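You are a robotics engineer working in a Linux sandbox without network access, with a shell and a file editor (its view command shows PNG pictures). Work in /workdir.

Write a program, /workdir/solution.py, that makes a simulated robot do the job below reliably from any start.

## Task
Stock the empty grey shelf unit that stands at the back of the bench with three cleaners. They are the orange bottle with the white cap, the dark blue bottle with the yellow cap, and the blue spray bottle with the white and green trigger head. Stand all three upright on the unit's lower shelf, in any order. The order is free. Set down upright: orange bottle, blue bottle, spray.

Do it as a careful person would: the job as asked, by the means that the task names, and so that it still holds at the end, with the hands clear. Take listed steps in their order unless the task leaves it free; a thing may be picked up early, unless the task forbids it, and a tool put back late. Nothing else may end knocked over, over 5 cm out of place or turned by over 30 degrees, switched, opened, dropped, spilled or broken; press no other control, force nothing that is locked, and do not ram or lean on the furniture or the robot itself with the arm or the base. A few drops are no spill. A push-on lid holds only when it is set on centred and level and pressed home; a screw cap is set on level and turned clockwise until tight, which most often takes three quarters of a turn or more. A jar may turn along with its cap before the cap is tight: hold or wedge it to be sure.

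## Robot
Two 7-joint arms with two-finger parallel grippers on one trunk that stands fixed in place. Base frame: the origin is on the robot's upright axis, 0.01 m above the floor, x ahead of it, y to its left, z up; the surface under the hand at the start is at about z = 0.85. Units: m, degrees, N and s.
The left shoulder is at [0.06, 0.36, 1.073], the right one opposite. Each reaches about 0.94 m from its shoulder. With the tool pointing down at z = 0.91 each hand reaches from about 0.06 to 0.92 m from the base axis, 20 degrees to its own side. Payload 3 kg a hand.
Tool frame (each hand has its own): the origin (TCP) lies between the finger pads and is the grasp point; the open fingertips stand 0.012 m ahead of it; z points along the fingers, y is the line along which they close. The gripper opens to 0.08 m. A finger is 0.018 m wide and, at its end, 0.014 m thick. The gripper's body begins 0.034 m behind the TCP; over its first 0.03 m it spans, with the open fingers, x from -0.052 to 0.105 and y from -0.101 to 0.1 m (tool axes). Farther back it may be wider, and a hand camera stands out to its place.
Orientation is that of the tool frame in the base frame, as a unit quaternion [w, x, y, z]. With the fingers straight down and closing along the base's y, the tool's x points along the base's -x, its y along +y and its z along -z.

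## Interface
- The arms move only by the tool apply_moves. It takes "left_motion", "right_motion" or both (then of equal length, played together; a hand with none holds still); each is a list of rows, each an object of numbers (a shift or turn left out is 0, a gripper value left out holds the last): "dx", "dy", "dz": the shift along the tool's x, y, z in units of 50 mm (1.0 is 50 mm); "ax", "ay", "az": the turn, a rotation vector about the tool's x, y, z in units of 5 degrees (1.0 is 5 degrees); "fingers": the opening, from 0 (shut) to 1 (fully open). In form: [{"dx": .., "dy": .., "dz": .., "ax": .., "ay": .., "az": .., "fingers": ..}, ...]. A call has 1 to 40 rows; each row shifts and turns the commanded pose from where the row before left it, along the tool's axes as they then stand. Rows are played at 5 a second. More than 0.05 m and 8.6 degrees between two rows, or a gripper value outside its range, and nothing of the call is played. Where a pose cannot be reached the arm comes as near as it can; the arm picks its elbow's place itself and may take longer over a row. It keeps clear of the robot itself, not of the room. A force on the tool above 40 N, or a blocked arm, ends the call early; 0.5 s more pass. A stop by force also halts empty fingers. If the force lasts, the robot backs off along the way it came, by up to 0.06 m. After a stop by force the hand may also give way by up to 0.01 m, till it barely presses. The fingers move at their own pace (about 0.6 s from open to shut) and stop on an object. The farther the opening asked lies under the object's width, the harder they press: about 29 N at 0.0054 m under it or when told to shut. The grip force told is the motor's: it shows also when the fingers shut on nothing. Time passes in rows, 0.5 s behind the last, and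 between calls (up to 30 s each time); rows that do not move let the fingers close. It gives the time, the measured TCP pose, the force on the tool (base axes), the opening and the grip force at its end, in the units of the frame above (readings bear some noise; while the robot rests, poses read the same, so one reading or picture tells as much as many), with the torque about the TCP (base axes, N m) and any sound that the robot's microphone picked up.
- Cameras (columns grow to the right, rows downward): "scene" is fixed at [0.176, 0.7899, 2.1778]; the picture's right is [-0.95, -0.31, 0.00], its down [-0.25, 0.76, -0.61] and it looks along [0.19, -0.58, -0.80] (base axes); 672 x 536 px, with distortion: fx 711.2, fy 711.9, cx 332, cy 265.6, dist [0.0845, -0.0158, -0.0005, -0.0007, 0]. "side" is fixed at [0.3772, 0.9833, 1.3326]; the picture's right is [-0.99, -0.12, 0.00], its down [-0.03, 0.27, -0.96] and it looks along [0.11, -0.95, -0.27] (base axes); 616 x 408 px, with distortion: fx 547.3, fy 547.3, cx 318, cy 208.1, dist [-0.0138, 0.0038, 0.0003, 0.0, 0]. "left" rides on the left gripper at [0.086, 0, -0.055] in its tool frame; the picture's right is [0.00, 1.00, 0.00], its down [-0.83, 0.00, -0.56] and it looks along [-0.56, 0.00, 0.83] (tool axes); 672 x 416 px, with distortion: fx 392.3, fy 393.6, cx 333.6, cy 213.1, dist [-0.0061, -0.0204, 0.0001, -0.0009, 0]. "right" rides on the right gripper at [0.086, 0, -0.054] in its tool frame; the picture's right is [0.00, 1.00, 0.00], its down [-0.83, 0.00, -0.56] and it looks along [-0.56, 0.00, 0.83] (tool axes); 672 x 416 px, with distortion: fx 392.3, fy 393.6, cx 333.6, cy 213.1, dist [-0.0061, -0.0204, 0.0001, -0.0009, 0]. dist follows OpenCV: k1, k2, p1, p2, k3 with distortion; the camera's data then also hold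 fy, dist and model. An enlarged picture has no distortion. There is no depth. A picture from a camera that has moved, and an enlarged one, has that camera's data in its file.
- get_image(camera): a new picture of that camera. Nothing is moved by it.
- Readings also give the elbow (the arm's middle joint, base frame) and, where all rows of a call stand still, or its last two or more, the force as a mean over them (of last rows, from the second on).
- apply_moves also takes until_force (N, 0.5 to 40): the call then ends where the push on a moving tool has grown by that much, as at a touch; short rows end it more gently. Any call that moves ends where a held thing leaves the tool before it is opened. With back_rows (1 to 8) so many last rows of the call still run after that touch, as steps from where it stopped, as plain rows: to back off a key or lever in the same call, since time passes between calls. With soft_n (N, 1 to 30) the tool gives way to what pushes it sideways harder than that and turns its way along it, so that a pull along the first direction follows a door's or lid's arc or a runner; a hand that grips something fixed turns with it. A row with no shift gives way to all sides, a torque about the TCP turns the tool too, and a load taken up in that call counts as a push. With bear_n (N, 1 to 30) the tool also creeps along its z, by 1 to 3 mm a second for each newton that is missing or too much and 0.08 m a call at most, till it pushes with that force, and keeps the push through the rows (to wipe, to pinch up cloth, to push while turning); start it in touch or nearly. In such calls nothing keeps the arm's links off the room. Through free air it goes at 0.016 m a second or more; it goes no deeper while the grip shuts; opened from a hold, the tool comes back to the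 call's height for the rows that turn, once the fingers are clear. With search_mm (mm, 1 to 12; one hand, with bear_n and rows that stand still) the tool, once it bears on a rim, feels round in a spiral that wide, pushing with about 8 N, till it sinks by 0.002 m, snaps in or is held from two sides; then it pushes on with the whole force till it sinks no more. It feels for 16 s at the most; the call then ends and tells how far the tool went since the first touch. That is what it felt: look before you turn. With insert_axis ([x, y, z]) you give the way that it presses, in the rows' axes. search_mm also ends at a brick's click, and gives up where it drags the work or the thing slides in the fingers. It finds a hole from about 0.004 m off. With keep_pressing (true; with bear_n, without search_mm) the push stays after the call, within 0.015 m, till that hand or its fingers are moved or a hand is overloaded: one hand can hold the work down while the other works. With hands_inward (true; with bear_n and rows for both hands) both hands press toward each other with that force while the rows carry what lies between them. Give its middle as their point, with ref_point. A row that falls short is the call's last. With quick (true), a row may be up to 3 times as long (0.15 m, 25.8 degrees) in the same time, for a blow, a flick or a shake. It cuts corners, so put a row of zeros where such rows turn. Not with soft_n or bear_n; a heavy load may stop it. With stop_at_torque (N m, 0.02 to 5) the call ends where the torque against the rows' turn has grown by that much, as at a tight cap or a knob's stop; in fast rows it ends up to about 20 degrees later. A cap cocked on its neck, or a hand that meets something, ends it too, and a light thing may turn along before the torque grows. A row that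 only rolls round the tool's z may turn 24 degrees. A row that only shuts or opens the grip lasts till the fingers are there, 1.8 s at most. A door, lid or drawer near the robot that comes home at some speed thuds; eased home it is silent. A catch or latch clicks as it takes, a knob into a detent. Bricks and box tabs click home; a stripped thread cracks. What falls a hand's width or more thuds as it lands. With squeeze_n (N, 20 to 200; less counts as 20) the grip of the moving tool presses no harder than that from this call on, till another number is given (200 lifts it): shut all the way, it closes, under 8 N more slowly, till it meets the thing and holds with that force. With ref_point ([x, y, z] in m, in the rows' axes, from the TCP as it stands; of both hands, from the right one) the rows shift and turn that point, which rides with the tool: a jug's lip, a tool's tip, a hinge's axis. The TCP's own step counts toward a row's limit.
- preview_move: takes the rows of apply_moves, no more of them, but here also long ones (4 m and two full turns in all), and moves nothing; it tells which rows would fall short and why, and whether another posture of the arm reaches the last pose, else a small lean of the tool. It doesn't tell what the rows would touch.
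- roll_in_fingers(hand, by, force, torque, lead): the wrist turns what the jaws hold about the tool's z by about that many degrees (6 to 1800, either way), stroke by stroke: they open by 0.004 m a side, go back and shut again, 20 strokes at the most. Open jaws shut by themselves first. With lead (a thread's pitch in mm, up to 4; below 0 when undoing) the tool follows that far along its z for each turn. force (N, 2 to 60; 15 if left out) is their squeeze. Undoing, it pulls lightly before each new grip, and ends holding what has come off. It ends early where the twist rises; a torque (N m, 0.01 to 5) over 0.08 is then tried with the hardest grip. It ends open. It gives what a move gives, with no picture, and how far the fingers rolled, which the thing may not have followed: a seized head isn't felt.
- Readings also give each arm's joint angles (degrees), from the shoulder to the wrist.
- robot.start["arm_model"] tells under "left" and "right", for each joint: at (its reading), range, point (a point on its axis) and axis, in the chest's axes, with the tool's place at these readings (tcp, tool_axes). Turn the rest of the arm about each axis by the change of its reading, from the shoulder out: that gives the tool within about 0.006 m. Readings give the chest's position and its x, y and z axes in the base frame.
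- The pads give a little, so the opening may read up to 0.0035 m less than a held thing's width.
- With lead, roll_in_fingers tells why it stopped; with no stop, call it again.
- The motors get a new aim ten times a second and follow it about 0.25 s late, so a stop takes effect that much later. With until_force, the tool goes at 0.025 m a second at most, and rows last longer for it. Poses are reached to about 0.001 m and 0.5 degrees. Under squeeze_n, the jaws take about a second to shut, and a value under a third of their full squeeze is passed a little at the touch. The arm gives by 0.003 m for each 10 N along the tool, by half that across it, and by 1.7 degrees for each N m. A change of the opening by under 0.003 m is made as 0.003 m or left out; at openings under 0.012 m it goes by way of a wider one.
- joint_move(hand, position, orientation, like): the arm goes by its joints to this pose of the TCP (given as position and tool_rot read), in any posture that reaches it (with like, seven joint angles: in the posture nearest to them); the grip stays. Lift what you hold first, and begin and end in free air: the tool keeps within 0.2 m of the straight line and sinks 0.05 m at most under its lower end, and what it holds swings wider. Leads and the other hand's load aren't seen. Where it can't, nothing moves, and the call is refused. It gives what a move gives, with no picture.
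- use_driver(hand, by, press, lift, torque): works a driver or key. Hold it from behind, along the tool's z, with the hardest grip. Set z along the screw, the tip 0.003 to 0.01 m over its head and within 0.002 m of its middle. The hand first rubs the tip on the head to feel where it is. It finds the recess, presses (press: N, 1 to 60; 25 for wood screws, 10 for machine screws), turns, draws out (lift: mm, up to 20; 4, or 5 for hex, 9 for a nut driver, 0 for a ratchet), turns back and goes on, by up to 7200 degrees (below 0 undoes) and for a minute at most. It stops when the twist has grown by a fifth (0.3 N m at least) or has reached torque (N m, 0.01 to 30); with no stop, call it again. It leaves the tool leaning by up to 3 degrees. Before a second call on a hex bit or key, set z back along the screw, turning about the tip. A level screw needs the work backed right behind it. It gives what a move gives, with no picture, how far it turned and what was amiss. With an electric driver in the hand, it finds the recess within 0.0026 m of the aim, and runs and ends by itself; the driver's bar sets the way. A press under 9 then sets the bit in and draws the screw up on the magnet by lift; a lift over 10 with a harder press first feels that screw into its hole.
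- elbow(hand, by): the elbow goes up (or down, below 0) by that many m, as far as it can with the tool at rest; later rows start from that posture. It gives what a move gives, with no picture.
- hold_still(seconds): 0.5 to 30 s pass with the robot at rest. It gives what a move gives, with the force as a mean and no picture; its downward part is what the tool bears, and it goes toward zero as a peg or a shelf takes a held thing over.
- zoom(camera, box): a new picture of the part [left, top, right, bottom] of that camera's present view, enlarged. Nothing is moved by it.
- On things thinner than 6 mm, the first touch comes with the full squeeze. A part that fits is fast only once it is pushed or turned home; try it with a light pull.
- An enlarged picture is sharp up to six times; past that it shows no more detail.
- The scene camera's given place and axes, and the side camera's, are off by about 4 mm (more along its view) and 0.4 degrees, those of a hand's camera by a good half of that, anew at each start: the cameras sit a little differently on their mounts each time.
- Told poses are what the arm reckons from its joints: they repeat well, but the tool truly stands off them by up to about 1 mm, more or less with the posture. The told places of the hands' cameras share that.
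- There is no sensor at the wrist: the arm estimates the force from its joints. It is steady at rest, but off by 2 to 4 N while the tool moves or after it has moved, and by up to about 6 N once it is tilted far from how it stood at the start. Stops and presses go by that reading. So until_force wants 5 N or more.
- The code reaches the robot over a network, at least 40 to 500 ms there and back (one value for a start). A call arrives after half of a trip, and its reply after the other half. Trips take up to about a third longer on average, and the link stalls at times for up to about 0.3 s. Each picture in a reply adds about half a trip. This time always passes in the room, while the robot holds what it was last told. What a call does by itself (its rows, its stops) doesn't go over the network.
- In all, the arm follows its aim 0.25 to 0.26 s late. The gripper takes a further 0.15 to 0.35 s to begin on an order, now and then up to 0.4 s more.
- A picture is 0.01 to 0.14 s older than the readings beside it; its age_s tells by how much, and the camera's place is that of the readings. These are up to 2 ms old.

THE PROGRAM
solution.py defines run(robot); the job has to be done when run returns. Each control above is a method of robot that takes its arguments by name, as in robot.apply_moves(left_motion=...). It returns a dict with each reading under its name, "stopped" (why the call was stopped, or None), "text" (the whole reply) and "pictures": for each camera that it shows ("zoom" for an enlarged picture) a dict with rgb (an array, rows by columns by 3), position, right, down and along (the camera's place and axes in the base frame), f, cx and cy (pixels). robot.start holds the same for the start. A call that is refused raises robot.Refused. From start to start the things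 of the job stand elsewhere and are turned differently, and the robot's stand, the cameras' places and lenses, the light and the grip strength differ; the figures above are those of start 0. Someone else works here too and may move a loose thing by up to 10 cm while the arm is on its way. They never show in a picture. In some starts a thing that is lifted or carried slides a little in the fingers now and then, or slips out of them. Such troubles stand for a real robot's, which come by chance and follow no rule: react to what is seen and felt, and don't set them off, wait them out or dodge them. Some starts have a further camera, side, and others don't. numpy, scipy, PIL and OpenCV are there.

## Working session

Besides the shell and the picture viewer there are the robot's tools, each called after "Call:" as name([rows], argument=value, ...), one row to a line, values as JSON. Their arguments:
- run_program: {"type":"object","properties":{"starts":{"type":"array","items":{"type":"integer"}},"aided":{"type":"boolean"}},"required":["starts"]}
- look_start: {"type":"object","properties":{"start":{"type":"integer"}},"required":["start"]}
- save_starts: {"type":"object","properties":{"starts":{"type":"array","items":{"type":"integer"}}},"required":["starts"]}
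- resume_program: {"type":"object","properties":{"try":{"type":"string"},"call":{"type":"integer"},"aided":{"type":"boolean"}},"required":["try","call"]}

Start 0 reads:
time: 0.0
left_position: [0.522, 0.2258, 1.2817]
left_tool_rot: [0.0, 0.0, 1.0, 0.0]
left_ft_force: [0.0, 0.0, 0.0]
left_torque: [0.0, 0.0, 0.0]
left_finger_gap: 0.0801
left_grip_force: 0.1
left_joint angles: [7.4, -12.9, 7.6, 101.7, 1.7, 91.1, 14.8]
left_elbow: [0.068, 0.348, 1.399]
right_position: [0.4859, -0.2533, 1.2669]
right_tool_rot: [0.0, 0.0, 1.0, 0.0]
right_ft_force: [0.0, 0.0, 0.0]
right_torque: [0.0, 0.0, 0.0]
right_finger_gap: 0.0801
right_grip_force: 0.1
right_joint angles: [7.2, -20.8, 5.4, 111.6, 1.9, 89.1, 12.3]
right_elbow: [0.024, -0.3569, 1.3981]
chest position: [0.0001, -0.0, 1.0729]
chest axes: [[1.0, 0.0, 0.0], [0.0, 1.0, 0.0], [0.0, 0.0, 1.0]]
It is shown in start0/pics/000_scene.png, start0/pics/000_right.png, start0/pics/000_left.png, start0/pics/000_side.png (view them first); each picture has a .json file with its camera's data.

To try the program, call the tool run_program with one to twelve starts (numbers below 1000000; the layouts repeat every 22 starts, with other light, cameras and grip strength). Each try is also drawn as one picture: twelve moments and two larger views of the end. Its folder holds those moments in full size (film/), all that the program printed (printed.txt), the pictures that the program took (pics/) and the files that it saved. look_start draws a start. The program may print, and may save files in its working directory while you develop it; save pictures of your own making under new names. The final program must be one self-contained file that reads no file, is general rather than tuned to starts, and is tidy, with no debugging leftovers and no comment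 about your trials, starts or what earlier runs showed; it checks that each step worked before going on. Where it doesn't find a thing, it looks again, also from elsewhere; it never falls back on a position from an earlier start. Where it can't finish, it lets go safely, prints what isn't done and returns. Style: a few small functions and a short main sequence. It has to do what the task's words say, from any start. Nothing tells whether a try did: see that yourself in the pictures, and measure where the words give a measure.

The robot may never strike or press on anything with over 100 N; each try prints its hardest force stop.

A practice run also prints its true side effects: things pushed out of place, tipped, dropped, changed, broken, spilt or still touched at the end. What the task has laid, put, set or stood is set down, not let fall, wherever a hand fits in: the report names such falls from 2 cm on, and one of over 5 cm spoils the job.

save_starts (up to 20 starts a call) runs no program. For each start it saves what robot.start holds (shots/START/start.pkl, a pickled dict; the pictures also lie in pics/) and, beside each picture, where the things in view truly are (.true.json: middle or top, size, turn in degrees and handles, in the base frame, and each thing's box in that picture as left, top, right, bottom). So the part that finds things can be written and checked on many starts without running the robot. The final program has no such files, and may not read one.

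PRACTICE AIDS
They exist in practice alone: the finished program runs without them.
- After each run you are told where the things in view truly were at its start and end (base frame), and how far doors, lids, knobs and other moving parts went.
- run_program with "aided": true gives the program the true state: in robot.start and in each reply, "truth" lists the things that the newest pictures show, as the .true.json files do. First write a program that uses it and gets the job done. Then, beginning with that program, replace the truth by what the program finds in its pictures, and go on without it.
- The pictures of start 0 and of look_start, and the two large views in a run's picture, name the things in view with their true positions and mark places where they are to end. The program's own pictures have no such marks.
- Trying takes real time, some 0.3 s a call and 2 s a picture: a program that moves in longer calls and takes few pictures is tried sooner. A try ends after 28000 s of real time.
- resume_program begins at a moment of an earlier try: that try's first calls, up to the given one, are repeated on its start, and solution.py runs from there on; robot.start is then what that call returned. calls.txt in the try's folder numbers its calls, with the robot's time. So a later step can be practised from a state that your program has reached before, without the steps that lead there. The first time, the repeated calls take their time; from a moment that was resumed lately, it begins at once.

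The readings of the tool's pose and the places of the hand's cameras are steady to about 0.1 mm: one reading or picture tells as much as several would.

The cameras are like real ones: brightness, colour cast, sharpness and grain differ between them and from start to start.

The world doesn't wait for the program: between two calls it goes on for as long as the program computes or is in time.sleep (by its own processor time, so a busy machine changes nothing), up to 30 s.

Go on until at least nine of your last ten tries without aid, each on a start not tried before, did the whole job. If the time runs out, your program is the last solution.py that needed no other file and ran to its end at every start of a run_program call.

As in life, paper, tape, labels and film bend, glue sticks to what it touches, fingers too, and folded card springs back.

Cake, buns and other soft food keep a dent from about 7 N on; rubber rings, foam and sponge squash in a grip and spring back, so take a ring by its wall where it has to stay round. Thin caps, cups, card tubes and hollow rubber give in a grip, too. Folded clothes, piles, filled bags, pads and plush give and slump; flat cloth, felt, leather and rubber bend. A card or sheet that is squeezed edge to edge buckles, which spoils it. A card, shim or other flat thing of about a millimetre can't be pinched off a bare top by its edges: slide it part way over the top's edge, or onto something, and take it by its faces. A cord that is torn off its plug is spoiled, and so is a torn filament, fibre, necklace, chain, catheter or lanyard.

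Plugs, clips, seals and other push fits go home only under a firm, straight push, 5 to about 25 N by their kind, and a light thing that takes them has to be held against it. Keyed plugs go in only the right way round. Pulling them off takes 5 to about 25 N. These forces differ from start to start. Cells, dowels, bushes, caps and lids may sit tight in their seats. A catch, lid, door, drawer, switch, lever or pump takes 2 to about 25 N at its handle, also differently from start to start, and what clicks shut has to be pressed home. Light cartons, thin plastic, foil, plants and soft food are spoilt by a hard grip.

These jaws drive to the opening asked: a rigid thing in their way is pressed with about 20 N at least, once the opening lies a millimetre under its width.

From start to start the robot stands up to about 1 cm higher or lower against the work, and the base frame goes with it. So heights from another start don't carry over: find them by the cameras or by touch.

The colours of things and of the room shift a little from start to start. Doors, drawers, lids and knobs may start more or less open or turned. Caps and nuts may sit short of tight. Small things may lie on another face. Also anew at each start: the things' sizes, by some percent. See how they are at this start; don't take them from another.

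```bash
cd /workdir; ls -laR . | head -60; cat start0/pics/*.json; python3 -c "import numpy, scipy, cv2, PIL; print(numpy.__version__, scipy.__version__, cv2.__version__, PIL.__version__)"; nproc; python3 --version
```

```text
.:
total 16
drwxr-xr-x  4 agent agent 4096 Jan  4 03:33 .
drwxr-xr-x 22 root  root  4096 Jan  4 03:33 ..
drwxr-xr-x  2 agent agent 4096 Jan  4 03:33 pics
drwxr-xr-x  3 agent agent 4096 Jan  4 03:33 start0

./pics:
total 8
drwxr-xr-x 2 agent agent 4096 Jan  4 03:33 .
drwxr-xr-x 4 agent agent 4096 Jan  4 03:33 ..

./start0:
total 12
drwxr-xr-x 3 agent agent 4096 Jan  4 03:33 .
drwxr-xr-x 4 agent agent 4096 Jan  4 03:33 ..
drwxr-xr-x 2 agent agent 4096 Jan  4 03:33 pics

./start0/pics:
total 1560
drwxr-xr-x 2 agent agent   4096 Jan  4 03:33 .
drwxr-xr-x 3 agent agent   4096 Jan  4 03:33 ..
-rw-r--r-- 1 agent agent    274 Jan  1  1970 000_left.json
-rw-r--r-- 1 agent agent 380878 Jan  1  1970 000_left.png
-rw-r--r-- 1 agent agent    277 Jan  1  1970 000_right.json
-rw-r--r-- 1 agent agent 376265 Jan  1  1970 000_right.png
-rw-r--r-- 1 agent agent    277 Jan  1  1970 000_scene.json
-rw-r--r-- 1 agent agent 498354 Jan  1  1970 000_scene.png
-rw-r--r-- 1 agent agent    273 Jan  1  1970 000_side.json
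-rw-r--r-- 1 agent agent 313834 Jan  1  1970 000_side.png
{"position": [0.4367, 0.226, 1.3371], "right": [0.0006, 1.0, 0.0007], "down": [0.8266, -0.0009, 0.5628], "along": [0.5628, 0.0002, -0.8266], "f": 392.3, "cx": 333.6, "cy": 213.1, "fy": 393.6, "dist": [-0.0061, -0.0204, 0.0001, -0.0009, 0], "model": "radial", "age_s": 0.039}{"position": [0.4005, -0.2537, 1.3211], "right": [0.0017, 1.0, 0.0001], "down": [0.8261, -0.0015, 0.5635], "along": [0.5635, -0.0009, -0.8261], "f": 392.3, "cx": 333.6, "cy": 213.1, "fy": 393.6, "dist": [-0.0061, -0.0204, 0.0001, -0.0009, 0], "model": "radial", "age_s": 0.048}{"position": [0.176, 0.7899, 2.1778], "right": [-0.9506, -0.3106, 0.0], "down": [-0.2469, 0.7557, -0.6066], "along": [0.1884, -0.5766, -0.795], "f": 711.2, "cx": 332.0, "cy": 265.6, "fy": 711.9, "dist": [0.0845, -0.0158, -0.0005, -0.0007, 0], "model": "radial", "age_s": 0.035}{"position": [0.3772, 0.9833, 1.3326], "right": [-0.993, -0.1178, 0.0], "down": [-0.0324, 0.2727, -0.9616], "along": [0.1133, -0.9549, -0.2746], "f": 547.3, "cx": 318.0, "cy": 208.1, "fy": 547.3, "dist": [-0.0138, 0.0038, 0.0003, 0.0, 0], "model": "radial", "age_s": 0.046}2.3.5 1.16.1 4.12.0 12.3.0
2
Python 3.13.15
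```

View /workdir/start0/pics/000_scene.png

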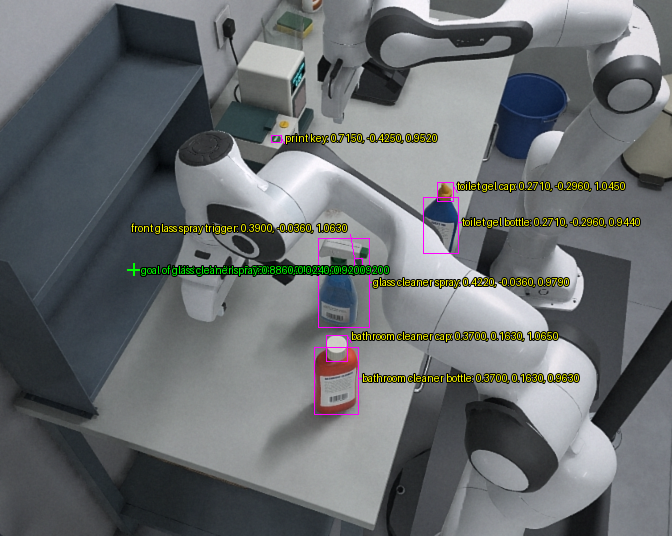

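View /workdir/start0/pics/000_side.png

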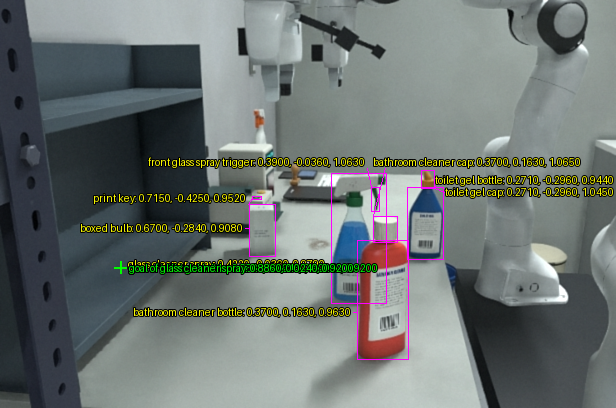

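View /workdir/start0/pics/000_left.png

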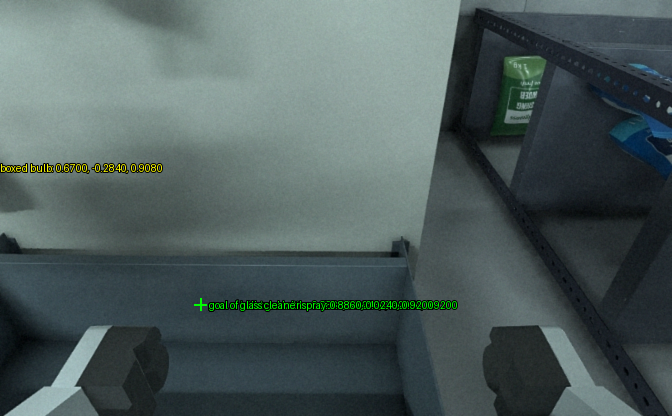

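View /workdir/start0/pics/000_right.png

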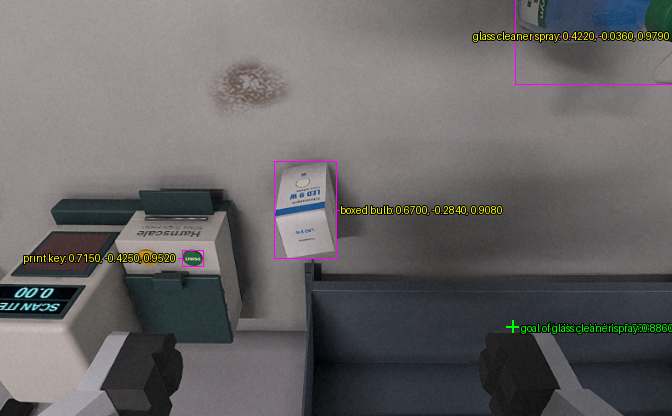

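Call:
save_starts(starts=[0,1,2,3,4,5,6,7,8,9,10,11,12,13,14,15,16,17,18,19])

```text
shots/0: start.pkl, pics/000_scene.true.json, pics/000_right.true.json, pics/000_left.true.json, pics/000_side.true.json
shots/1: start.pkl, pics/000_scene.true.json, pics/000_right.true.json, pics/000_left.true.json, pics/000_side.true.json
shots/2: start.pkl, pics/000_scene.true.json, pics/000_right.true.json, pics/000_left.true.json, pics/000_side.true.json
shots/3: start.pkl, pics/000_scene.true.json, pics/000_right.true.json, pics/000_left.true.json, pics/000_side.true.json
shots/4: start.pkl, pics/000_scene.true.json, pics/000_right.true.json, pics/000_left.true.json, pics/000_side.true.json
shots/5: start.pkl, pics/000_scene.true.json, pics/000_right.true.json, pics/000_left.true.json, pics/000_side.true.json
shots/6: start.pkl, pics/000_scene.true.json, pics/000_right.true.json, pics/000_left.true.json, pics/000_side.true.json
shots/7: start.pkl, pics/000_scene.true.json, pics/000_right.true.json, pics/000_left.true.json, pics/000_side.true.json
shots/8: start.pkl, pics/000_scene.true.json, pics/000_right.true.json, pics/000_left.true.json, pics/000_side.true.json
shots/9: start.pkl, pics/000_scene.true.json, pics/000_right.true.json, pics/000_left.true.json, pics/000_side.true.json
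shots/10: start.pkl, pics/000_scene.true.json, pics/000_right.true.json, pics/000_left.true.json, pics/000_side.true.json
shots/11: start.pkl, pics/000_scene.true.json, pics/000_right.true.json, pics/000_left.true.json, pics/000_side.true.json
shots/12: start.pkl, pics/000_scene.true.json, pics/000_right.true.json, pics/000_left.true.json, pics/000_side.true.json
shots/13: start.pkl, pics/000_scene.true.json, pics/000_right.true.json, pics/000_left.true.json, pics/000_side.true.json
shots/14: start.pkl, pics/000_scene.true.json, pics/000_right.true.json, pics/000_left.true.json, pics/000_side.true.json
shots/15: start.pkl, pics/000_scene.true.json, pics/000_right.true.json, pics/000_left.true.json, pics/000_side.true.json
shots/16: start.pkl, pics/000_scene.true.json, pics/000_right.true.json, pics/000_left.true.json, pics/000_side.true.json
shots/17: start.pkl, pics/000_scene.true.json, pics/000_right.true.json, pics/000_left.true.json, pics/000_side.true.json
shots/18: start.pkl, pics/000_scene.true.json, pics/000_right.true.json, pics/000_left.true.json, pics/000_side.true.json
shots/19: start.pkl, pics/000_scene.true.json, pics/000_right.true.json, pics/000_left.true.json, pics/000_side.true.json
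```

```bash
cd /workdir; ls -R shots/0 shots/1; cat shots/0/pics/000_scene.true.json; echo; cat shots/0/pics/000_side.true.json; echo; python3 -c "
import pickle
s=pickle.load(open('shots/0/start.pkl','rb'))
for k,v in s.items():
    if k=='pictures':
        for c,p in v.items(): print(c,{a:(b.shape if a=='rgb' else b) for a,b in p.items()})
    else: print(k,repr(v))
"
```

```text
shots/0:
pics
start.pkl

shots/0/pics:
000_left.json
000_left.png
000_left.true.json
000_right.json
000_right.png
000_right.true.json
000_scene.json
000_scene.png
000_scene.true.json
000_side.json
000_side.png
000_side.true.json

shots/1:
pics
start.pkl

shots/1/pics:
000_left.json
000_left.png
000_left.true.json
000_right.json
000_right.png
000_right.true.json
000_scene.json
000_scene.png
000_scene.true.json
000_side.json
000_side.png
000_side.true.json
{"time_s": 0.0, "things": [{"name": "bathroom cleaner bottle", "centre": [0.37, 0.163, 0.963], "size": [0.086, 0.045, 0.226], "yaw": 33.0, "tilt": 0, "foot_top_z": [0.85, 1.076], "box": [314, 347, 358, 414]}, {"name": "lower display shelf", "top": [0.886, 0.024, 0.92], "size": [0.58, 0.15], "yaw": -91.0}, {"name": "toilet gel bottle", "centre": [0.271, -0.296, 0.944], "size": [0.08, 0.045, 0.188], "yaw": 2.0, "tilt": 0, "foot_top_z": [0.85, 1.038], "box": [423, 197, 458, 253]}, {"name": "glass cleaner spray", "centre": [0.422, -0.036, 0.979], "size": [0.101, 0.048, 0.258], "yaw": 1.0, "tilt": 0, "foot_top_z": [0.85, 1.108], "box": [318, 238, 369, 327]}, {"name": "bathroom cleaner cap", "centre": [0.37, 0.163, 1.065], "size": [0.037, 0.037, 0.03], "yaw": 33.0, "tilt": 0, "foot_top_z": [1.05, 1.08], "box": [326, 335, 347, 361]}, {"name": "front glass spray trigger", "centre": [0.39, -0.036, 1.063], "handles": [[0.383, -0.036, 1.058]], "moves":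 "turns", "axis": [0.01, -1.0, 0.0], "pivot": [0.394, -0.036, 1.086], "now": -0.0, "shut_open": [0.0, 20.0], "box": [354, 258, 362, 273]}, {"name": "toilet gel cap", "centre": [0.271, -0.296, 1.045], "size": [0.03, 0.03, 0.041], "yaw": 2.0, "tilt": 0, "foot_top_z": [1.025, 1.065], "box": [437, 182, 453, 201]}, {"name": "boxed bulb", "centre": [0.67, -0.284, 0.908], "size": [0.06, 0.06, 0.115], "yaw": -79.0, "tilt": 0, "foot_top_z": [0.85, 0.965]}, {"name": "print key", "centre": [0.715, -0.425, 0.952], "handles": [[0.715, -0.425, 0.954]], "moves": "slides", "axis": [0.0, 0.0, -1.0], "now": -0.0, "shut_open": [0.0, 0.002], "box": [271, 135, 281, 142]}]}
{"time_s": 0.0, "things": [{"name": "bathroom cleaner bottle", "centre": [0.37, 0.163, 0.963], "size": [0.086, 0.045, 0.226], "yaw": 33.0, "tilt": 0, "foot_top_z": [0.85, 1.076], "box": [357, 240, 408, 359]}, {"name": "lower display shelf", "top": [0.886, 0.024, 0.92], "size": [0.58, 0.15], "yaw": -91.0}, {"name": "toilet gel bottle", "centre": [0.271, -0.296, 0.944], "size": [0.08, 0.045, 0.188], "yaw": 2.0, "tilt": 0, "foot_top_z": [0.85, 1.038], "box": [407, 187, 443, 259]}, {"name": "glass cleaner spray", "centre": [0.422, -0.036, 0.979], "size": [0.101, 0.048, 0.258], "yaw": 1.0, "tilt": 0, "foot_top_z": [0.85, 1.108], "box": [331, 173, 386, 303]}, {"name": "bathroom cleaner cap", "centre": [0.37, 0.163, 1.065], "size": [0.037, 0.037, 0.03], "yaw": 33.0, "tilt": 0, "foot_top_z": [1.05, 1.08], "box": [373, 216, 397, 242]}, {"name": "front glass spray trigger", "centre": [0.39, -0.036, 1.063], "handles": [[0.383, -0.036, 1.058]], "moves": "turns", "axis": [0.01, -1.0, 0.0], "pivot": [0.394, -0.036, 1.086], "now": -0.0, "shut_open": [0.0, 20.0], "box": [371, 187, 379, 211]}, {"name": "toilet gel cap", "centre": [0.271, -0.296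, 1.045], "size": [0.03, 0.03, 0.041], "yaw": 2.0, "tilt": 0, "foot_top_z": [1.025, 1.065], "box": [421, 170, 434, 188]}, {"name": "boxed bulb", "centre": [0.67, -0.284, 0.908], "size": [0.06, 0.06, 0.115], "yaw": -79.0, "tilt": 0, "foot_top_z": [0.85, 0.965], "box": [249, 204, 275, 256]}, {"name": "print key", "centre": [0.715, -0.425, 0.952], "handles": [[0.715, -0.425, 0.954]], "moves": "slides", "axis": [0.0, 0.0, -1.0], "now": -0.0, "shut_open": [0.0, 0.002], "box": [252, 196, 261, 199]}]}
stopped None
text 'time: 0.0\nleft_position: [0.522, 0.2258, 1.2817]\nleft_tool_rot: [0.0, 0.0, 1.0, 0.0]\nleft_ft_force: [0.0, 0.0, 0.0]\nleft_torque: [0.0, 0.0, 0.0]\nleft_finger_gap: 0.0801\nleft_grip_force: 0.1\nleft_joint angles: [7.4, -12.9, 7.6, 101.7, 1.7, 91.1, 14.8]\nleft_elbow: [0.068, 0.348, 1.399]\nright_position: [0.4859, -0.2533, 1.2669]\nright_tool_rot: [0.0, 0.0, 1.0, 0.0]\nright_ft_force: [0.0, 0.0, 0.0]\nright_torque: [0.0, 0.0, 0.0]\nright_finger_gap: 0.0801\nright_grip_force: 0.1\nright_joint angles: [7.2, -20.8, 5.4, 111.6, 1.9, 89.1, 12.3]\nright_elbow: [0.024, -0.3569, 1.3981]\nchest position: [0.0001, -0.0, 1.0729]\nchest axes: [[1.0, 0.0, 0.0], [0.0, 1.0, 0.0], [0.0, 0.0, 1.0]]'
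time 0.0
left_position [0.522, 0.2258, 1.2817]
left_tool_rot [0.0, 0.0, 1.0, 0.0]
left_ft_force [0.0, 0.0, 0.0]
left_torque [0.0, 0.0, 0.0]
left_finger_gap 0.0801
left_grip_force 0.1
left_joint angles [7.4, -12.9, 7.6, 101.7, 1.7, 91.1, 14.8]
left_elbow [0.068, 0.348, 1.399]
right_position [0.4859, -0.2533, 1.2669]
right_tool_rot [0.0, 0.0, 1.0, 0.0]
right_ft_force [0.0, 0.0, 0.0]
right_torque [0.0, 0.0, 0.0]
right_finger_gap 0.0801
right_grip_force 0.1
right_joint angles [7.2, -20.8, 5.4, 111.6, 1.9, 89.1, 12.3]
right_elbow [0.024, -0.3569, 1.3981]
chest position [0.0001, -0.0, 1.0729]
chest axes [[1.0, 0.0, 0.0], [0.0, 1.0, 0.0], [0.0, 0.0, 1.0]]
scene {'position': array([0.176 , 0.7899, 2.1778]), 'right': array([-0.9506, -0.3106,  0.    ]), 'down': array([-0.2469,  0.7557, -0.6066]), 'along': array([ 0.1884, -0.5766, -0.795 ]), 'f': 711.2, 'cx': 332.0, 'cy': 265.6, 'fy': 711.9, 'dist': array([ 0.0845, -0.0158, -0.0005, -0.0007,  0.    ]), 'model': 'radial', 'age_s': 0.035, 'rgb': (536, 672, 3)}
right {'position': array([ 0.4005, -0.2537,  1.3211]), 'right': array([1.7e-03, 1.0e+00, 1.0e-04]), 'down': array([ 0.8261, -0.0015,  0.5635]), 'along': array([ 0.5635, -0.0009, -0.8261]), 'f': 392.3, 'cx': 333.6, 'cy': 213.1, 'fy': 393.6, 'dist': array([-0.0061, -0.0204,  0.0001, -0.0009,  0.    ]), 'model': 'radial', 'age_s': 0.048, 'rgb': (416, 672, 3)}
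left {'position': array([0.4367, 0.226 , 1.3371]), 'right': array([6.e-04, 1.e+00, 7.e-04]), 'down': array([ 0.8266, -0.0009,  0.5628]), 'along': array([ 5.628e-01,  2.000e-04, -8.266e-01]), 'f': 392.3, 'cx': 333.6, 'cy': 213.1, 'fy': 393.6, 'dist': array([-0.0061, -0.0204,  0.0001, -0.0009,  0.    ]), 'model': 'radial', 'age_s': 0.039, 'rgb': (416, 672, 3)}
side {'position': array([0.3772, 0.9833, 1.3326]), 'right': array([-0.993 , -0.1178,  0.    ]), 'down': array([-0.0324,  0.2727, -0.9616]), 'along': array([ 0.1133, -0.9549, -0.2746]), 'f': 547.3, 'cx': 318.0, 'cy': 208.1, 'fy': 547.3, 'dist': array([-0.0138,  0.0038,  0.0003,  0.    ,  0.    ]), 'model': 'radial', 'age_s': 0.046, 'rgb': (408, 616, 3)}
arm_model {'left': {'at': [7.37, -12.88, 7.56, 101.75, 1.67, 91.05, 14.78], 'range': [[-164.0, 164.0], [-99.0, 99.0], [-164.0, 164.0], [6.0, 174.0], [-164.0, 164.0], [-33.0, 179.0], [-209.0, 119.0]], 'point': [[0.06, 0.36, 0.0], [0.06, 0.36, 0.0], [-0.0099, 0.369, 0.308], [0.0678, 0.348, 0.3263], [0.437, 0.2482, 0.4156], [0.437, 0.2482, 0.4156], [0.5221, 0.2257, 0.3085]], 'axis': [[0.0, 0.0, -1.0], [0.1283, 0.9917, 0.0], [0.2211, -0.0286, -0.9748], [0.2544, 0.9666, 0.0293], [-0.9668, 0.255, -0.0178], [0.255, 0.9669, 0.0002], [0.0005, -0.0003, 1.0]], 'slides': [False, False, False, False, False, False, False], 'tcp': [0.522, 0.2258, 0.2085], 'tool_axes': [[-1.0, -0.0001, 0.0005], [-0.0001, 1.0, 0.0003], [-0.0005, 0.0003, -1.0]]}, 'right': {'at': [7.23, -20.79, 5.43, 111.64, 1.93, 89.05, 12.32], 'range': [[-164.0, 164.0], [-99.0, 99.0], [-164.0, 164.0], [6.0, 174.0], [-164.0, 164.0], [-33.0, 179.0], [-209.0, 119.0]], 'point': [[0.06, -0.36, 0.0], [0.06, -0.36, 0.0], [-0.0513, -0.3741, 0.2954], [0.0239, -0.3567, 0.3246], [0.3998, -0.2721, 0.4008], [0.3998, -0.2721, 0.4008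], [0.4858, -0.2533, 0.2938]], 'axis': [[0.0, 0.0, 1.0], [-0.1259, 0.992, 0.0], [-0.3522, -0.0447, 0.9349], [-0.2131, 0.9765, -0.0336], [0.977, 0.2126, -0.0163], [-0.2127, 0.9771, 0.0001], [0.0002, 0.0002, -1.0]], 'slides': [False, False, False, False, False, False, False], 'tcp': [0.4858, -0.2533, 0.1938], 'tool_axes': [[-1.0, 0.0007, -0.0002], [0.0007, 1.0, 0.0002], [0.0002, 0.0002, -1.0]]}}
```

Call:
save_starts(starts=[20,21,22,23,24,25,26,27,28,29,30,31,32,33,34,35,36,37,38,39])

```text
shots/20: start.pkl, pics/000_scene.true.json, pics/000_right.true.json, pics/000_left.true.json, pics/000_side.true.json
shots/21: start.pkl, pics/000_scene.true.json, pics/000_right.true.json, pics/000_left.true.json, pics/000_side.true.json
shots/22: start.pkl, pics/000_scene.true.json, pics/000_right.true.json, pics/000_left.true.json, pics/000_side.true.json
shots/23: start.pkl, pics/000_scene.true.json, pics/000_right.true.json, pics/000_left.true.json, pics/000_side.true.json
shots/24: start.pkl, pics/000_scene.true.json, pics/000_right.true.json, pics/000_left.true.json, pics/000_side.true.json
shots/25: start.pkl, pics/000_scene.true.json, pics/000_right.true.json, pics/000_left.true.json, pics/000_side.true.json
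shots/26: start.pkl, pics/000_scene.true.json, pics/000_right.true.json, pics/000_left.true.json, pics/000_side.true.json
shots/27: start.pkl, pics/000_scene.true.json, pics/000_right.true.json, pics/000_left.true.json, pics/000_side.true.json
shots/28: start.pkl, pics/000_scene.true.json, pics/000_right.true.json, pics/000_left.true.json, pics/000_side.true.json
shots/29: start.pkl, pics/000_scene.true.json, pics/000_right.true.json, pics/000_left.true.json, pics/000_side.true.json
shots/30: start.pkl, pics/000_scene.true.json, pics/000_right.true.json, pics/000_left.true.json, pics/000_side.true.json
shots/31: start.pkl, pics/000_scene.true.json, pics/000_right.true.json, pics/000_left.true.json, pics/000_side.true.json
shots/32: start.pkl, pics/000_scene.true.json, pics/000_right.true.json, pics/000_left.true.json, pics/000_side.true.json
shots/33: start.pkl, pics/000_scene.true.json, pics/000_right.true.json, pics/000_left.true.json, pics/000_side.true.json
shots/34: start.pkl, pics/000_scene.true.json, pics/000_right.true.json, pics/000_left.true.json, pics/000_side.true.json
shots/35: start.pkl, pics/000_scene.true.json, pics/000_right.true.json, pics/000_left.true.json, pics/000_side.true.json
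shots/36: start.pkl, pics/000_scene.true.json, pics/000_right.true.json, pics/000_left.true.json, pics/000_side.true.json
shots/37: start.pkl, pics/000_scene.true.json, pics/000_right.true.json, pics/000_left.true.json, pics/000_side.true.json
shots/38: start.pkl, pics/000_scene.true.json, pics/000_right.true.json, pics/000_left.true.json, pics/000_side.true.json
shots/39: start.pkl, pics/000_scene.true.json, pics/000_right.true.json, pics/000_left.true.json, pics/000_side.true.json
```

```bash
cd /workdir; python3 -c "
import json,glob,pickle
for s in range(40):
    T={}
    for f in glob.glob(f'shots/{s}/pics/*.true.json'):
        for t in json.load(open(f))['things']: T[t['name']]=t
    st=pickle.load(open(f'shots/{s}/start.pkl','rb'))
    print(s, list(st['pictures']), st['left_position'], st['right_position'], st['pictures']['scene']['position'], st['pictures']['side']['position'] if 'side' in st['pictures'] else None)
    if s<23:
      for n,t in sorted(T.items()):
        if 'trigger' in n or 'key' in n or 'cap' in n: continue
        print('    ',n, t.get('centre',t.get('top')), t.get('size'), t.get('yaw'), t.get('foot_top_z'))
"; mkdir -p dev; python3 -c "
from PIL import Image
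for k in range(2):
    ims=[Image.open(f'/workdir/shots/{s}/pics/000_scene.png') for s in range(k*12,k*12+12)]
    W=Image.new('RGB',(4*500,3*400))
    for i,m in enumerate(ims): W.paste(m.resize((500,400)),((i%4)*500,(i//4)*400))
    W.save(f'/workdir/dev/scenes{k}.png')
"
```

```text
0 ['scene', 'right', 'left', 'side'] [0.522, 0.2258, 1.2817] [0.4859, -0.2533, 1.2669] [0.176  0.7899 2.1778] [0.3772 0.9833 1.3326]
     bathroom cleaner bottle [0.37, 0.163, 0.963] [0.086, 0.045, 0.226] 33.0 [0.85, 1.076]
     boxed bulb [0.67, -0.284, 0.908] [0.06, 0.06, 0.115] -79.0 [0.85, 0.965]
     glass cleaner spray [0.422, -0.036, 0.979] [0.101, 0.048, 0.258] 1.0 [0.85, 1.108]
     lower display shelf [0.886, 0.024, 0.92] [0.58, 0.15] -91.0 None
     toilet gel bottle [0.271, -0.296, 0.944] [0.08, 0.045, 0.188] 2.0 [0.85, 1.038]
1 ['scene', 'right', 'left', 'side'] [0.6579, 0.2178, 1.1924] [0.6175, -0.3205, 1.2175] [ 0.13   -1.3272  2.2448] [0.0235 0.7633 1.2878]
     bathroom cleaner bottle [0.392, 0.109, 0.969] [0.086, 0.045, 0.226] -4.0 [0.856, 1.082]
     boxed bulb [0.716, -0.311, 0.914] [0.06, 0.06, 0.115] -80.0 [0.856, 0.971]
     glass cleaner spray [0.753, -0.088, 0.985] [0.101, 0.048, 0.258] 10.0 [0.856, 1.114]
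     labeller roll lid [0.828, -0.55, 0.962] None None None
     lower display shelf [0.925, -0.073, 0.926] [0.58, 0.15] -92.0 None
     toilet gel bottle [0.393, 0.014, 0.95] [0.08, 0.045, 0.188] 67.0 [0.856, 1.044]
2 ['scene', 'right', 'left', 'side'] [0.4458, 0.1917, 1.2999] [0.5965, -0.2301, 1.287] [0.4068 0.7909 1.7172] [ 0.2373 -1.097   1.9217]
     bathroom cleaner bottle [0.419, 0.129, 0.978] [0.086, 0.045, 0.226] -78.0 [0.865, 1.091]
     boxed bulb [0.692, -0.282, 0.922] [0.06, 0.06, 0.115] -81.0 [0.865, 0.98]
     glass cleaner spray [0.664, 0.121, 0.994] [0.101, 0.048, 0.258] 155.0 [0.865, 1.123]
     lower display shelf [0.904, -0.024, 0.935] [0.58, 0.15] -93.0 None
     toilet gel bottle [0.295, -0.283, 0.959] [0.08, 0.045, 0.188] 95.0 [0.865, 1.053]
3 ['scene', 'right', 'left', 'side'] [0.5665, 0.2499, 1.2497] [0.6421, -0.2651, 1.2651] [ 0.3814 -1.1329  1.8693] [0.3288 0.8184 1.6787]
     bathroom cleaner bottle [0.405, 0.084, 0.982] [0.086, 0.045, 0.226] -102.0 [0.869, 1.095]
     boxed bulb [0.736, -0.245, 0.926] [0.06, 0.06, 0.115] -72.0 [0.869, 0.984]
     glass cleaner spray [0.696, -0.076, 0.998] [0.101, 0.048, 0.258] -30.0 [0.869, 1.127]
     labeller roll lid [0.88, -0.448, 0.975] None None None
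     lower display shelf [0.906, 0.038, 0.939] [0.58, 0.15] -84.0 None
     toilet gel bottle [0.364, -0.179, 0.963] [0.08, 0.045, 0.188] 151.0 [0.869, 1.057]
4 ['scene', 'right', 'left', 'side'] [0.5043, 0.2234, 1.2281] [0.459, -0.1571, 1.2489] [0.1423 1.2012 2.2626] [0.146  0.8407 1.3488]
     bathroom cleaner bottle [0.406, 0.186, 0.963] [0.086, 0.045, 0.226] 54.0 [0.85, 1.076]
     boxed bulb [0.695, -0.203, 0.908] [0.06, 0.06, 0.115] -76.0 [0.85, 0.965]
     glass cleaner spray [0.741, 0.005, 0.979] [0.101, 0.048, 0.258] -96.0 [0.85, 1.108]
     lower display shelf [0.889, 0.05, 0.92] [0.58, 0.15] -88.0 None
     toilet gel bottle [0.529, -0.272, 0.944] [0.08, 0.045, 0.188] 107.0 [0.85, 1.038]
5 ['scene', 'right', 'left', 'side'] [0.5095, 0.2786, 1.2453] [0.6237, -0.204, 1.264] [ 0.3813 -0.773   1.6573] [ 0.2387 -1.3908  2.0579]
     bathroom cleaner bottle [0.411, 0.234, 0.981] [0.086, 0.045, 0.226] -73.0 [0.868, 1.094]
     boxed bulb [0.692, -0.241, 0.926] [0.06, 0.06, 0.115] -84.0 [0.868, 0.983]
     glass cleaner spray [0.77, 0.011, 0.997] [0.101, 0.048, 0.258] 140.0 [0.868, 1.126]
     labeller roll lid [0.791, -0.45, 0.974] None None None
     lower display shelf [0.92, 0.02, 0.938] [0.58, 0.15] -96.0 None
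     toilet gel bottle [0.583, -0.23, 0.962] [0.08, 0.045, 0.188] 160.0 [0.868, 1.056]
6 ['scene', 'right', 'left', 'side'] [0.458, 0.1603, 1.2776] [0.6496, -0.2339, 1.189] [-0.158   0.9391  1.778 ] [ 0.4013 -0.8832  1.6061]
     bathroom cleaner bottle [0.42, 0.105, 0.965] [0.086, 0.045, 0.226] 96.0 [0.852, 1.078]
     boxed bulb [0.719, -0.262, 0.91] [0.06, 0.06, 0.115] -75.0 [0.852, 0.967]
     glass cleaner spray [0.54, -0.272, 0.981] [0.101, 0.048, 0.258] 158.0 [0.852, 1.11]
     labeller roll lid [0.851, -0.472, 0.958] None None None
     lower display shelf [0.905, 0.011, 0.922] [0.58, 0.15] -87.0 None
     price labeller [0.816, -0.534, 0.96] [0.24, 0.215, 0.215] -87.0 [0.852, 1.067]
     toilet gel bottle [0.341, 0.024, 0.946] [0.08, 0.045, 0.188] 57.0 [0.852, 1.04]
7 ['scene', 'right', 'left', 'side'] [0.6012, 0.1822, 1.2438] [0.4849, -0.2878, 1.1902] [ 0.56   -0.9734  1.5257] [0.4081 0.9018 1.5258]
     bathroom cleaner bottle [0.379, 0.094, 0.969] [0.086, 0.045, 0.226] 88.0 [0.856, 1.082]
     boxed bulb [0.688, -0.349, 0.914] [0.06, 0.06, 0.115] -79.0 [0.856, 0.971]
     glass cleaner spray [0.579, -0.112, 0.985] [0.101, 0.048, 0.258] -87.0 [0.856, 1.114]
     labeller roll lid [0.785, -0.52, 0.962] None None None
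     lower display shelf [0.871, -0.041, 0.926] [0.58, 0.15] -91.0 None
     toilet gel bottle [0.272, -0.012, 0.95] [0.08, 0.045, 0.188] -169.0 [0.856, 1.044]
8 ['scene', 'right', 'left', 'side'] [0.6197, 0.2382, 1.2909] [0.5638, -0.2968, 1.2683] [ 0.3383 -1.0876  1.9212] [0.2975 1.0584 1.9212]
     bathroom cleaner bottle [0.371, 0.136, 0.976] [0.086, 0.045, 0.226] 174.0 [0.863, 1.089]
     boxed bulb [0.723, -0.318, 0.921] [0.06, 0.06, 0.115] -77.0 [0.863, 0.978]
     glass cleaner spray [0.658, -0.2, 0.992] [0.101, 0.048, 0.258] 5.0 [0.863, 1.121]
     labeller roll lid [0.818, -0.487, 0.969] None None None
     lower display shelf [0.891, -0.006, 0.933] [0.58, 0.15] -89.0 None
     toilet gel bottle [0.347, -0.073, 0.957] [0.08, 0.045, 0.188] -76.0 [0.863, 1.051]
9 ['scene', 'right', 'left', 'side'] [0.5693, 0.3283, 1.2214] [0.6197, -0.1663, 1.2416] [ 0.3004 -0.8424  1.6527] [0.2558 1.1982 1.8307]
     bathroom cleaner bottle [0.343, 0.186, 0.981] [0.086, 0.045, 0.226] -104.0 [0.868, 1.094]
     boxed bulb [0.689, -0.222, 0.926] [0.06, 0.06, 0.115] -76.0 [0.868, 0.983]
     glass cleaner spray [0.632, 0.089, 0.997] [0.101, 0.048, 0.258] -33.0 [0.868, 1.126]
     labeller roll lid [0.817, -0.433, 0.974] None None None
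     lower display shelf [0.878, 0.05, 0.938] [0.58, 0.15] -88.0 None
     toilet gel bottle [0.266, -0.23, 0.962] [0.08, 0.045, 0.188] 126.0 [0.868, 1.056]
10 ['scene', 'right', 'left', 'side'] [0.5105, 0.3719, 1.2204] [0.5253, -0.089, 1.2964] [ 0.4854 -0.8796  1.4115] [0.1995 0.9854 1.4115]
     bathroom cleaner bottle [0.338, 0.187, 0.971] [0.086, 0.045, 0.226] -24.0 [0.858, 1.084]
     boxed bulb [0.69, -0.161, 0.916] [0.06, 0.06, 0.115] -78.0 [0.858, 0.973]
     glass cleaner spray [0.698, 0.13, 0.987] [0.101, 0.048, 0.258] -101.0 [0.858, 1.116]
     lower display shelf [0.888, 0.083, 0.928] [0.58, 0.15] -90.0 None
     toilet gel bottle [0.483, 0.116, 0.952] [0.08, 0.045, 0.188] -144.0 [0.858, 1.046]
11 ['scene', 'right', 'left', 'side'] [0.5644, 0.2654, 1.2224] [0.5989, -0.1174, 1.2123] [0.265  0.8177 1.652 ] [ 0.2139 -0.9545  1.8416]
     bathroom cleaner bottle [0.444, 0.232, 0.983] [0.086, 0.045, 0.226] -98.0 [0.87, 1.096]
     boxed bulb [0.694, -0.196, 0.927] [0.06, 0.06, 0.115] -78.0 [0.87, 0.985]
     glass cleaner spray [0.574, 0.181, 0.999] [0.101, 0.048, 0.258] -77.0 [0.87, 1.128]
     labeller roll lid [0.849, -0.367, 0.976] None None None
     lower display shelf [0.932, 0.112, 0.94] [0.58, 0.15] -90.0 None
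     toilet gel bottle [0.534, -0.208, 0.964] [0.08, 0.045, 0.188] -24.0 [0.87, 1.058]
12 ['scene', 'right', 'left', 'side'] [0.5266, 0.1644, 1.2864] [0.606, -0.3141, 1.2054] [-0.055   0.9745  1.7826] [ 0.2255 -1.1683  1.7827]
     bathroom cleaner bottle [0.35, 0.097, 0.969] [0.086, 0.045, 0.226] 128.0 [0.856, 1.082]
     boxed bulb [0.687, -0.303, 0.914] [0.06, 0.06, 0.115] -76.0 [0.856, 0.971]
     glass cleaner spray [0.585, 0.019, 0.985] [0.101, 0.048, 0.258] -83.0 [0.856, 1.114]
     labeller roll lid [0.814, -0.51, 0.962] None None None
     lower display shelf [0.878, -0.027, 0.926] [0.58, 0.15] -88.0 None
     price labeller [0.778, -0.571, 0.964] [0.24, 0.215, 0.215] -88.0 [0.856, 1.071]
     toilet gel bottle [0.455, -0.025, 0.95] [0.08, 0.045, 0.188] 96.0 [0.856, 1.044]
13 ['scene', 'right', 'left', 'side'] [0.6106, 0.1492, 1.249] [0.573, -0.3279, 1.2469] [ 0.1949 -1.3977  2.1144] [0.5022 0.6929 1.6762]
     bathroom cleaner bottle [0.412, 0.151, 0.975] [0.086, 0.045, 0.226] 19.0 [0.862, 1.088]
     boxed bulb [0.687, -0.32, 0.919] [0.06, 0.06, 0.115] -74.0 [0.862, 0.977]
     glass cleaner spray [0.666, -0.183, 0.991] [0.101, 0.048, 0.258] -148.0 [0.862, 1.12]
     labeller roll lid [0.861, -0.478, 0.968] None None None
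     lower display shelf [0.906, 0.007, 0.932] [0.58, 0.15] -86.0 None
     toilet gel bottle [0.498, -0.385, 0.956] [0.08, 0.045, 0.188] -37.0 [0.862, 1.05]
14 ['scene', 'right', 'left', 'side'] [0.4697, 0.2263, 1.2239] [0.6052, -0.2764, 1.2465] [0.3168 0.8514 1.6922] [ 0.6096 -0.7935  1.6922]
     bathroom cleaner bottle [0.327, 0.183, 0.964] [0.086, 0.045, 0.226] 22.0 [0.851, 1.077]
     boxed bulb [0.644, -0.238, 0.908] [0.06, 0.06, 0.115] -75.0 [0.851, 0.966]
     glass cleaner spray [0.338, 0.016, 0.98] [0.101, 0.048, 0.258] -51.0 [0.851, 1.109]
     labeller roll lid [0.805, -0.399, 0.957] None None None
     lower display shelf [0.857, 0.085, 0.921] [0.58, 0.15] -87.0 None
     price labeller [0.77, -0.461, 0.958] [0.24, 0.215, 0.215] -87.0 [0.851, 1.066]
     toilet gel bottle [0.259, -0.276, 0.945] [0.08, 0.045, 0.188] -164.0 [0.851, 1.039]
15 ['scene', 'right', 'left', 'side'] [0.5088, 0.1391, 1.1993] [0.4617, -0.232, 1.2799] [ 0.338  -0.9103  1.6141] [0.123  1.9503 2.2097]
     bathroom cleaner bottle [0.365, 0.117, 0.975] [0.086, 0.045, 0.226] 35.0 [0.862, 1.088]
     boxed bulb [0.722, -0.282, 0.92] [0.06, 0.06, 0.115] -76.0 [0.862, 0.977]
     glass cleaner spray [0.464, -0.245, 0.991] [0.101, 0.048, 0.258] 68.0 [0.862, 1.12]
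     lower display shelf [0.911, -0.004, 0.932] [0.58, 0.15] -88.0 None
     toilet gel bottle [0.299, -0.245, 0.956] [0.08, 0.045, 0.188] -73.0 [0.862, 1.05]
16 ['scene', 'right', 'left', 'side'] [0.4611, 0.1531, 1.2533] [0.4981, -0.2499, 1.2642] [ 0.5564 -0.9354  1.6132] [-0.266   1.7982  2.2065]
     bathroom cleaner bottle [0.4, 0.064, 0.981] [0.086, 0.045, 0.226] 36.0 [0.868, 1.094]
     boxed bulb [0.776, -0.326, 0.925] [0.06, 0.06, 0.115] -73.0 [0.868, 0.983]
     glass cleaner spray [0.457, -0.258, 0.997] [0.101, 0.048, 0.258] 66.0 [0.868, 1.126]
     lower display shelf [0.92, -0.002, 0.938] [0.58, 0.15] -85.0 None
     toilet gel bottle [0.335, -0.176, 0.962] [0.08, 0.045, 0.188] 57.0 [0.868, 1.056]
17 ['scene', 'right', 'left', 'side'] [0.5722, 0.1895, 1.29] [0.541, -0.2919, 1.2344] [ 0.3747 -0.8181  1.6375] [0.3941 1.0987 1.8213]
     bathroom cleaner bottle [0.421, 0.129, 0.98] [0.086, 0.045, 0.226] -30.0 [0.867, 1.093]
     boxed bulb [0.68, -0.264, 0.925] [0.06, 0.06, 0.115] -83.0 [0.867, 0.982]
     glass cleaner spray [0.578, 0.154, 0.996] [0.101, 0.048, 0.258] 132.0 [0.867, 1.125]
     labeller roll lid [0.78, -0.491, 0.973] None None None
     lower display shelf [0.904, -0.021, 0.937] [0.58, 0.15] -95.0 None
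     price labeller [0.736, -0.548, 0.975] [0.24, 0.215, 0.215] -95.0 [0.867, 1.082]
     toilet gel bottle [0.453, -0.272, 0.961] [0.08, 0.045, 0.188] 119.0 [0.867, 1.055]
18 ['scene', 'right', 'left', 'side'] [0.5183, 0.2467, 1.2036] [0.5394, -0.1531, 1.2412] [0.0381 0.8967 1.9617] [ 0.3269 -0.9698  1.9617]
     bathroom cleaner bottle [0.429, 0.207, 0.97] [0.086, 0.045, 0.226] -44.0 [0.857, 1.083]
     boxed bulb [0.679, -0.224, 0.915] [0.06, 0.06, 0.115] -81.0 [0.857, 0.972]
     glass cleaner spray [0.578, 0.108, 0.986] [0.101, 0.048, 0.258] 60.0 [0.857, 1.115]
     lower display shelf [0.891, 0.007, 0.927] [0.58, 0.15] -93.0 None
     toilet gel bottle [0.481, -0.137, 0.951] [0.08, 0.045, 0.188] -133.0 [0.857, 1.045]
19 ['scene', 'right', 'left', 'side'] [0.5742, 0.2627, 1.2772] [0.6104, -0.2545, 1.2756] [ 0.5827 -0.878   1.585 ] [0.0529 1.0703 1.7505]
     bathroom cleaner bottle [0.368, 0.122, 0.969] [0.086, 0.045, 0.226] 30.0 [0.856, 1.082]
     boxed bulb [0.711, -0.263, 0.914] [0.06, 0.06, 0.115] -74.0 [0.856, 0.971]
     glass cleaner spray [0.615, -0.098, 0.985] [0.101, 0.048, 0.258] -175.0 [0.856, 1.114]
     labeller roll lid [0.846, -0.464, 0.962] None None None
     lower display shelf [0.892, 0.02, 0.926] [0.58, 0.15] -86.0 None
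     toilet gel bottle [0.535, -0.205, 0.95] [0.08, 0.045, 0.188] -176.0 [0.856, 1.044]
20 ['scene', 'right', 'left', 'side'] [0.5983, 0.22, 1.2147] [0.6442, -0.2448, 1.2213] [0.2989 0.7609 1.6736] [ 0.5252 -0.8057  1.6736]
     bathroom cleaner bottle [0.395, 0.144, 0.97] [0.086, 0.045, 0.226] 121.0 [0.857, 1.083]
     boxed bulb [0.723, -0.225, 0.915] [0.06, 0.06, 0.115] -71.0 [0.857, 0.972]
     glass cleaner spray [0.66, -0.042, 0.986] [0.101, 0.048, 0.258] 169.0 [0.857, 1.115]
     labeller roll lid [0.87, -0.448, 0.963] None None None
     lower display shelf [0.894, 0.038, 0.928] [0.58, 0.15] -83.0 None
     toilet gel bottle [0.456, -0.178, 0.951] [0.08, 0.045, 0.188] 136.0 [0.857, 1.045]
21 ['scene', 'right', 'left', 'side'] [0.538, 0.3933, 1.1986] [0.5592, -0.1214, 1.2441] [ 0.5923 -0.9697  1.8629] [-0.0739  1.4397  2.0845]
     bathroom cleaner bottle [0.331, 0.322, 0.98] [0.086, 0.045, 0.226] -37.0 [0.867, 1.093]
     boxed bulb [0.694, -0.108, 0.924] [0.06, 0.06, 0.115] -71.0 [0.867, 0.982]
     glass cleaner spray [0.373, 0.059, 0.996] [0.101, 0.048, 0.258] 144.0 [0.867, 1.125]
     labeller roll lid [0.868, -0.259, 0.973] None None None
     lower display shelf [0.891, 0.227, 0.937] [0.58, 0.15] -83.0 None
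     toilet gel bottle [0.45, -0.19, 0.961] [0.08, 0.045, 0.188] -175.0 [0.867, 1.055]
22 ['scene', 'right', 'left', 'side'] [0.4494, 0.1842, 1.2729] [0.5831, -0.3163, 1.256] [0.425  0.807  1.7218] [ 0.5594 -0.8118  1.7218]
     bathroom cleaner bottle [0.37, 0.163, 0.963] [0.086, 0.045, 0.226] 33.0 [0.85, 1.076]
     boxed bulb [0.67, -0.284, 0.908] [0.06, 0.06, 0.115] -79.0 [0.85, 0.965]
     glass cleaner spray [0.422, -0.036, 0.979] [0.101, 0.048, 0.258] 1.0 [0.85, 1.108]
     labeller roll lid [0.802, -0.455, 0.956] None None None
     lower display shelf [0.886, 0.024, 0.92] [0.58, 0.15] -91.0 None
     price labeller [0.763, -0.515, 0.958] [0.24, 0.215, 0.215] -91.0 [0.85, 1.065]
     toilet gel bottle [0.271, -0.296, 0.944] [0.08, 0.045, 0.188] 2.0 [0.85, 1.038]
23 ['scene', 'right', 'left', 'side'] [0.5406, 0.2503, 1.1876] [0.4453, -0.2628, 1.2861] [ 0.024  -1.029   1.8834] [0.262  1.0267 1.8833]
24 ['scene', 'right', 'left', 'side'] [0.4648, 0.223, 1.2155] [0.4894, -0.2098, 1.2159] [0.3495 0.8548 1.601 ] [ 0.3438 -0.8743  1.6526]
25 ['scene', 'right', 'left', 'side'] [0.5034, 0.1492, 1.2458] [0.5916, -0.3218, 1.2483] [ 0.0691 -1.2903  2.2381] [ 0.5705 -0.7947  1.7632]
26 ['scene', 'right', 'left', 'side'] [0.5639, 0.2468, 1.2697] [0.5834, -0.1883, 1.2681] [ 0.2814 -0.7298  1.66  ] [0.2401 0.7278 1.66  ]
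27 ['scene', 'right', 'left', 'side'] [0.6242, 0.3146, 1.2099] [0.5198, -0.1677, 1.2356] [ 0.0706 -0.9042  1.935 ] [0.2358 1.1209 1.8548]
28 ['scene', 'right', 'left', 'side'] [0.5323, 0.1837, 1.2445] [0.4791, -0.2686, 1.1859] [ 0.1626 -1.2463  2.3093] [0.1914 0.6338 1.7982]
29 ['scene', 'right', 'left', 'side'] [0.6289, 0.2774, 1.2109] [0.5887, -0.2428, 1.2441] [0.442  0.7476 1.8009] [ 0.1413 -0.9992  2.0332]
30 ['scene', 'right', 'left', 'side'] [0.5368, 0.1804, 1.1944] [0.4968, -0.243, 1.2138] [ 0.551  -0.8883  1.6109] [-0.0236 -1.44    1.9755]
31 ['scene', 'right', 'left', 'side'] [0.5969, 0.3603, 1.2628] [0.4622, -0.147, 1.3034] [ 0.4432 -0.746   1.8041] [0.017  1.3226 2.2918]
32 ['scene', 'right', 'left', 'side'] [0.4717, 0.3443, 1.2273] [0.4892, -0.1584, 1.2186] [-0.0547  1.3403  2.1914] [ 0.049  -1.223   2.1914]
33 ['scene', 'right', 'left', 'side'] [0.5198, 0.2545, 1.3074] [0.4674, -0.1299, 1.2389] [0.4311 1.0589 1.99  ] [ 0.0289 -0.732   1.9901]
34 ['scene', 'right', 'left', 'side'] [0.5063, 0.2474, 1.2544] [0.5088, -0.2735, 1.2068] [-0.2214  1.1136  2.1924] [-0.0517 -0.8222  1.3189]
35 ['scene', 'right', 'left', 'side'] [0.6211, 0.2308, 1.2617] [0.4971, -0.2885, 1.2154] [ 0.1759 -1.1314  1.7579] [-0.1068 -1.8634  2.1986]
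36 ['scene', 'right', 'left', 'side'] [0.506, 0.1948, 1.2701] [0.5161, -0.1692, 1.1804] [0.2554 0.726  1.8225] [0.034  1.2562 1.536 ]
37 ['scene', 'right', 'left', 'side'] [0.4636, 0.1435, 1.2939] [0.4703, -0.3105, 1.2055] [0.2998 0.7456 1.7831] [0.1436 1.3004 2.2631]
38 ['scene', 'right', 'left', 'side'] [0.5827, 0.186, 1.2553] [0.5569, -0.2478, 1.2317] [0.0972 0.8121 1.4972] [ 0.621  -0.9856  1.4972]
39 ['scene', 'right', 'left', 'side'] [0.5639, 0.2897, 1.2718] [0.5042, -0.2708, 1.277] [ 0.3073 -0.8226  1.5987] [ 0.1056 -1.4467  1.9626]
```

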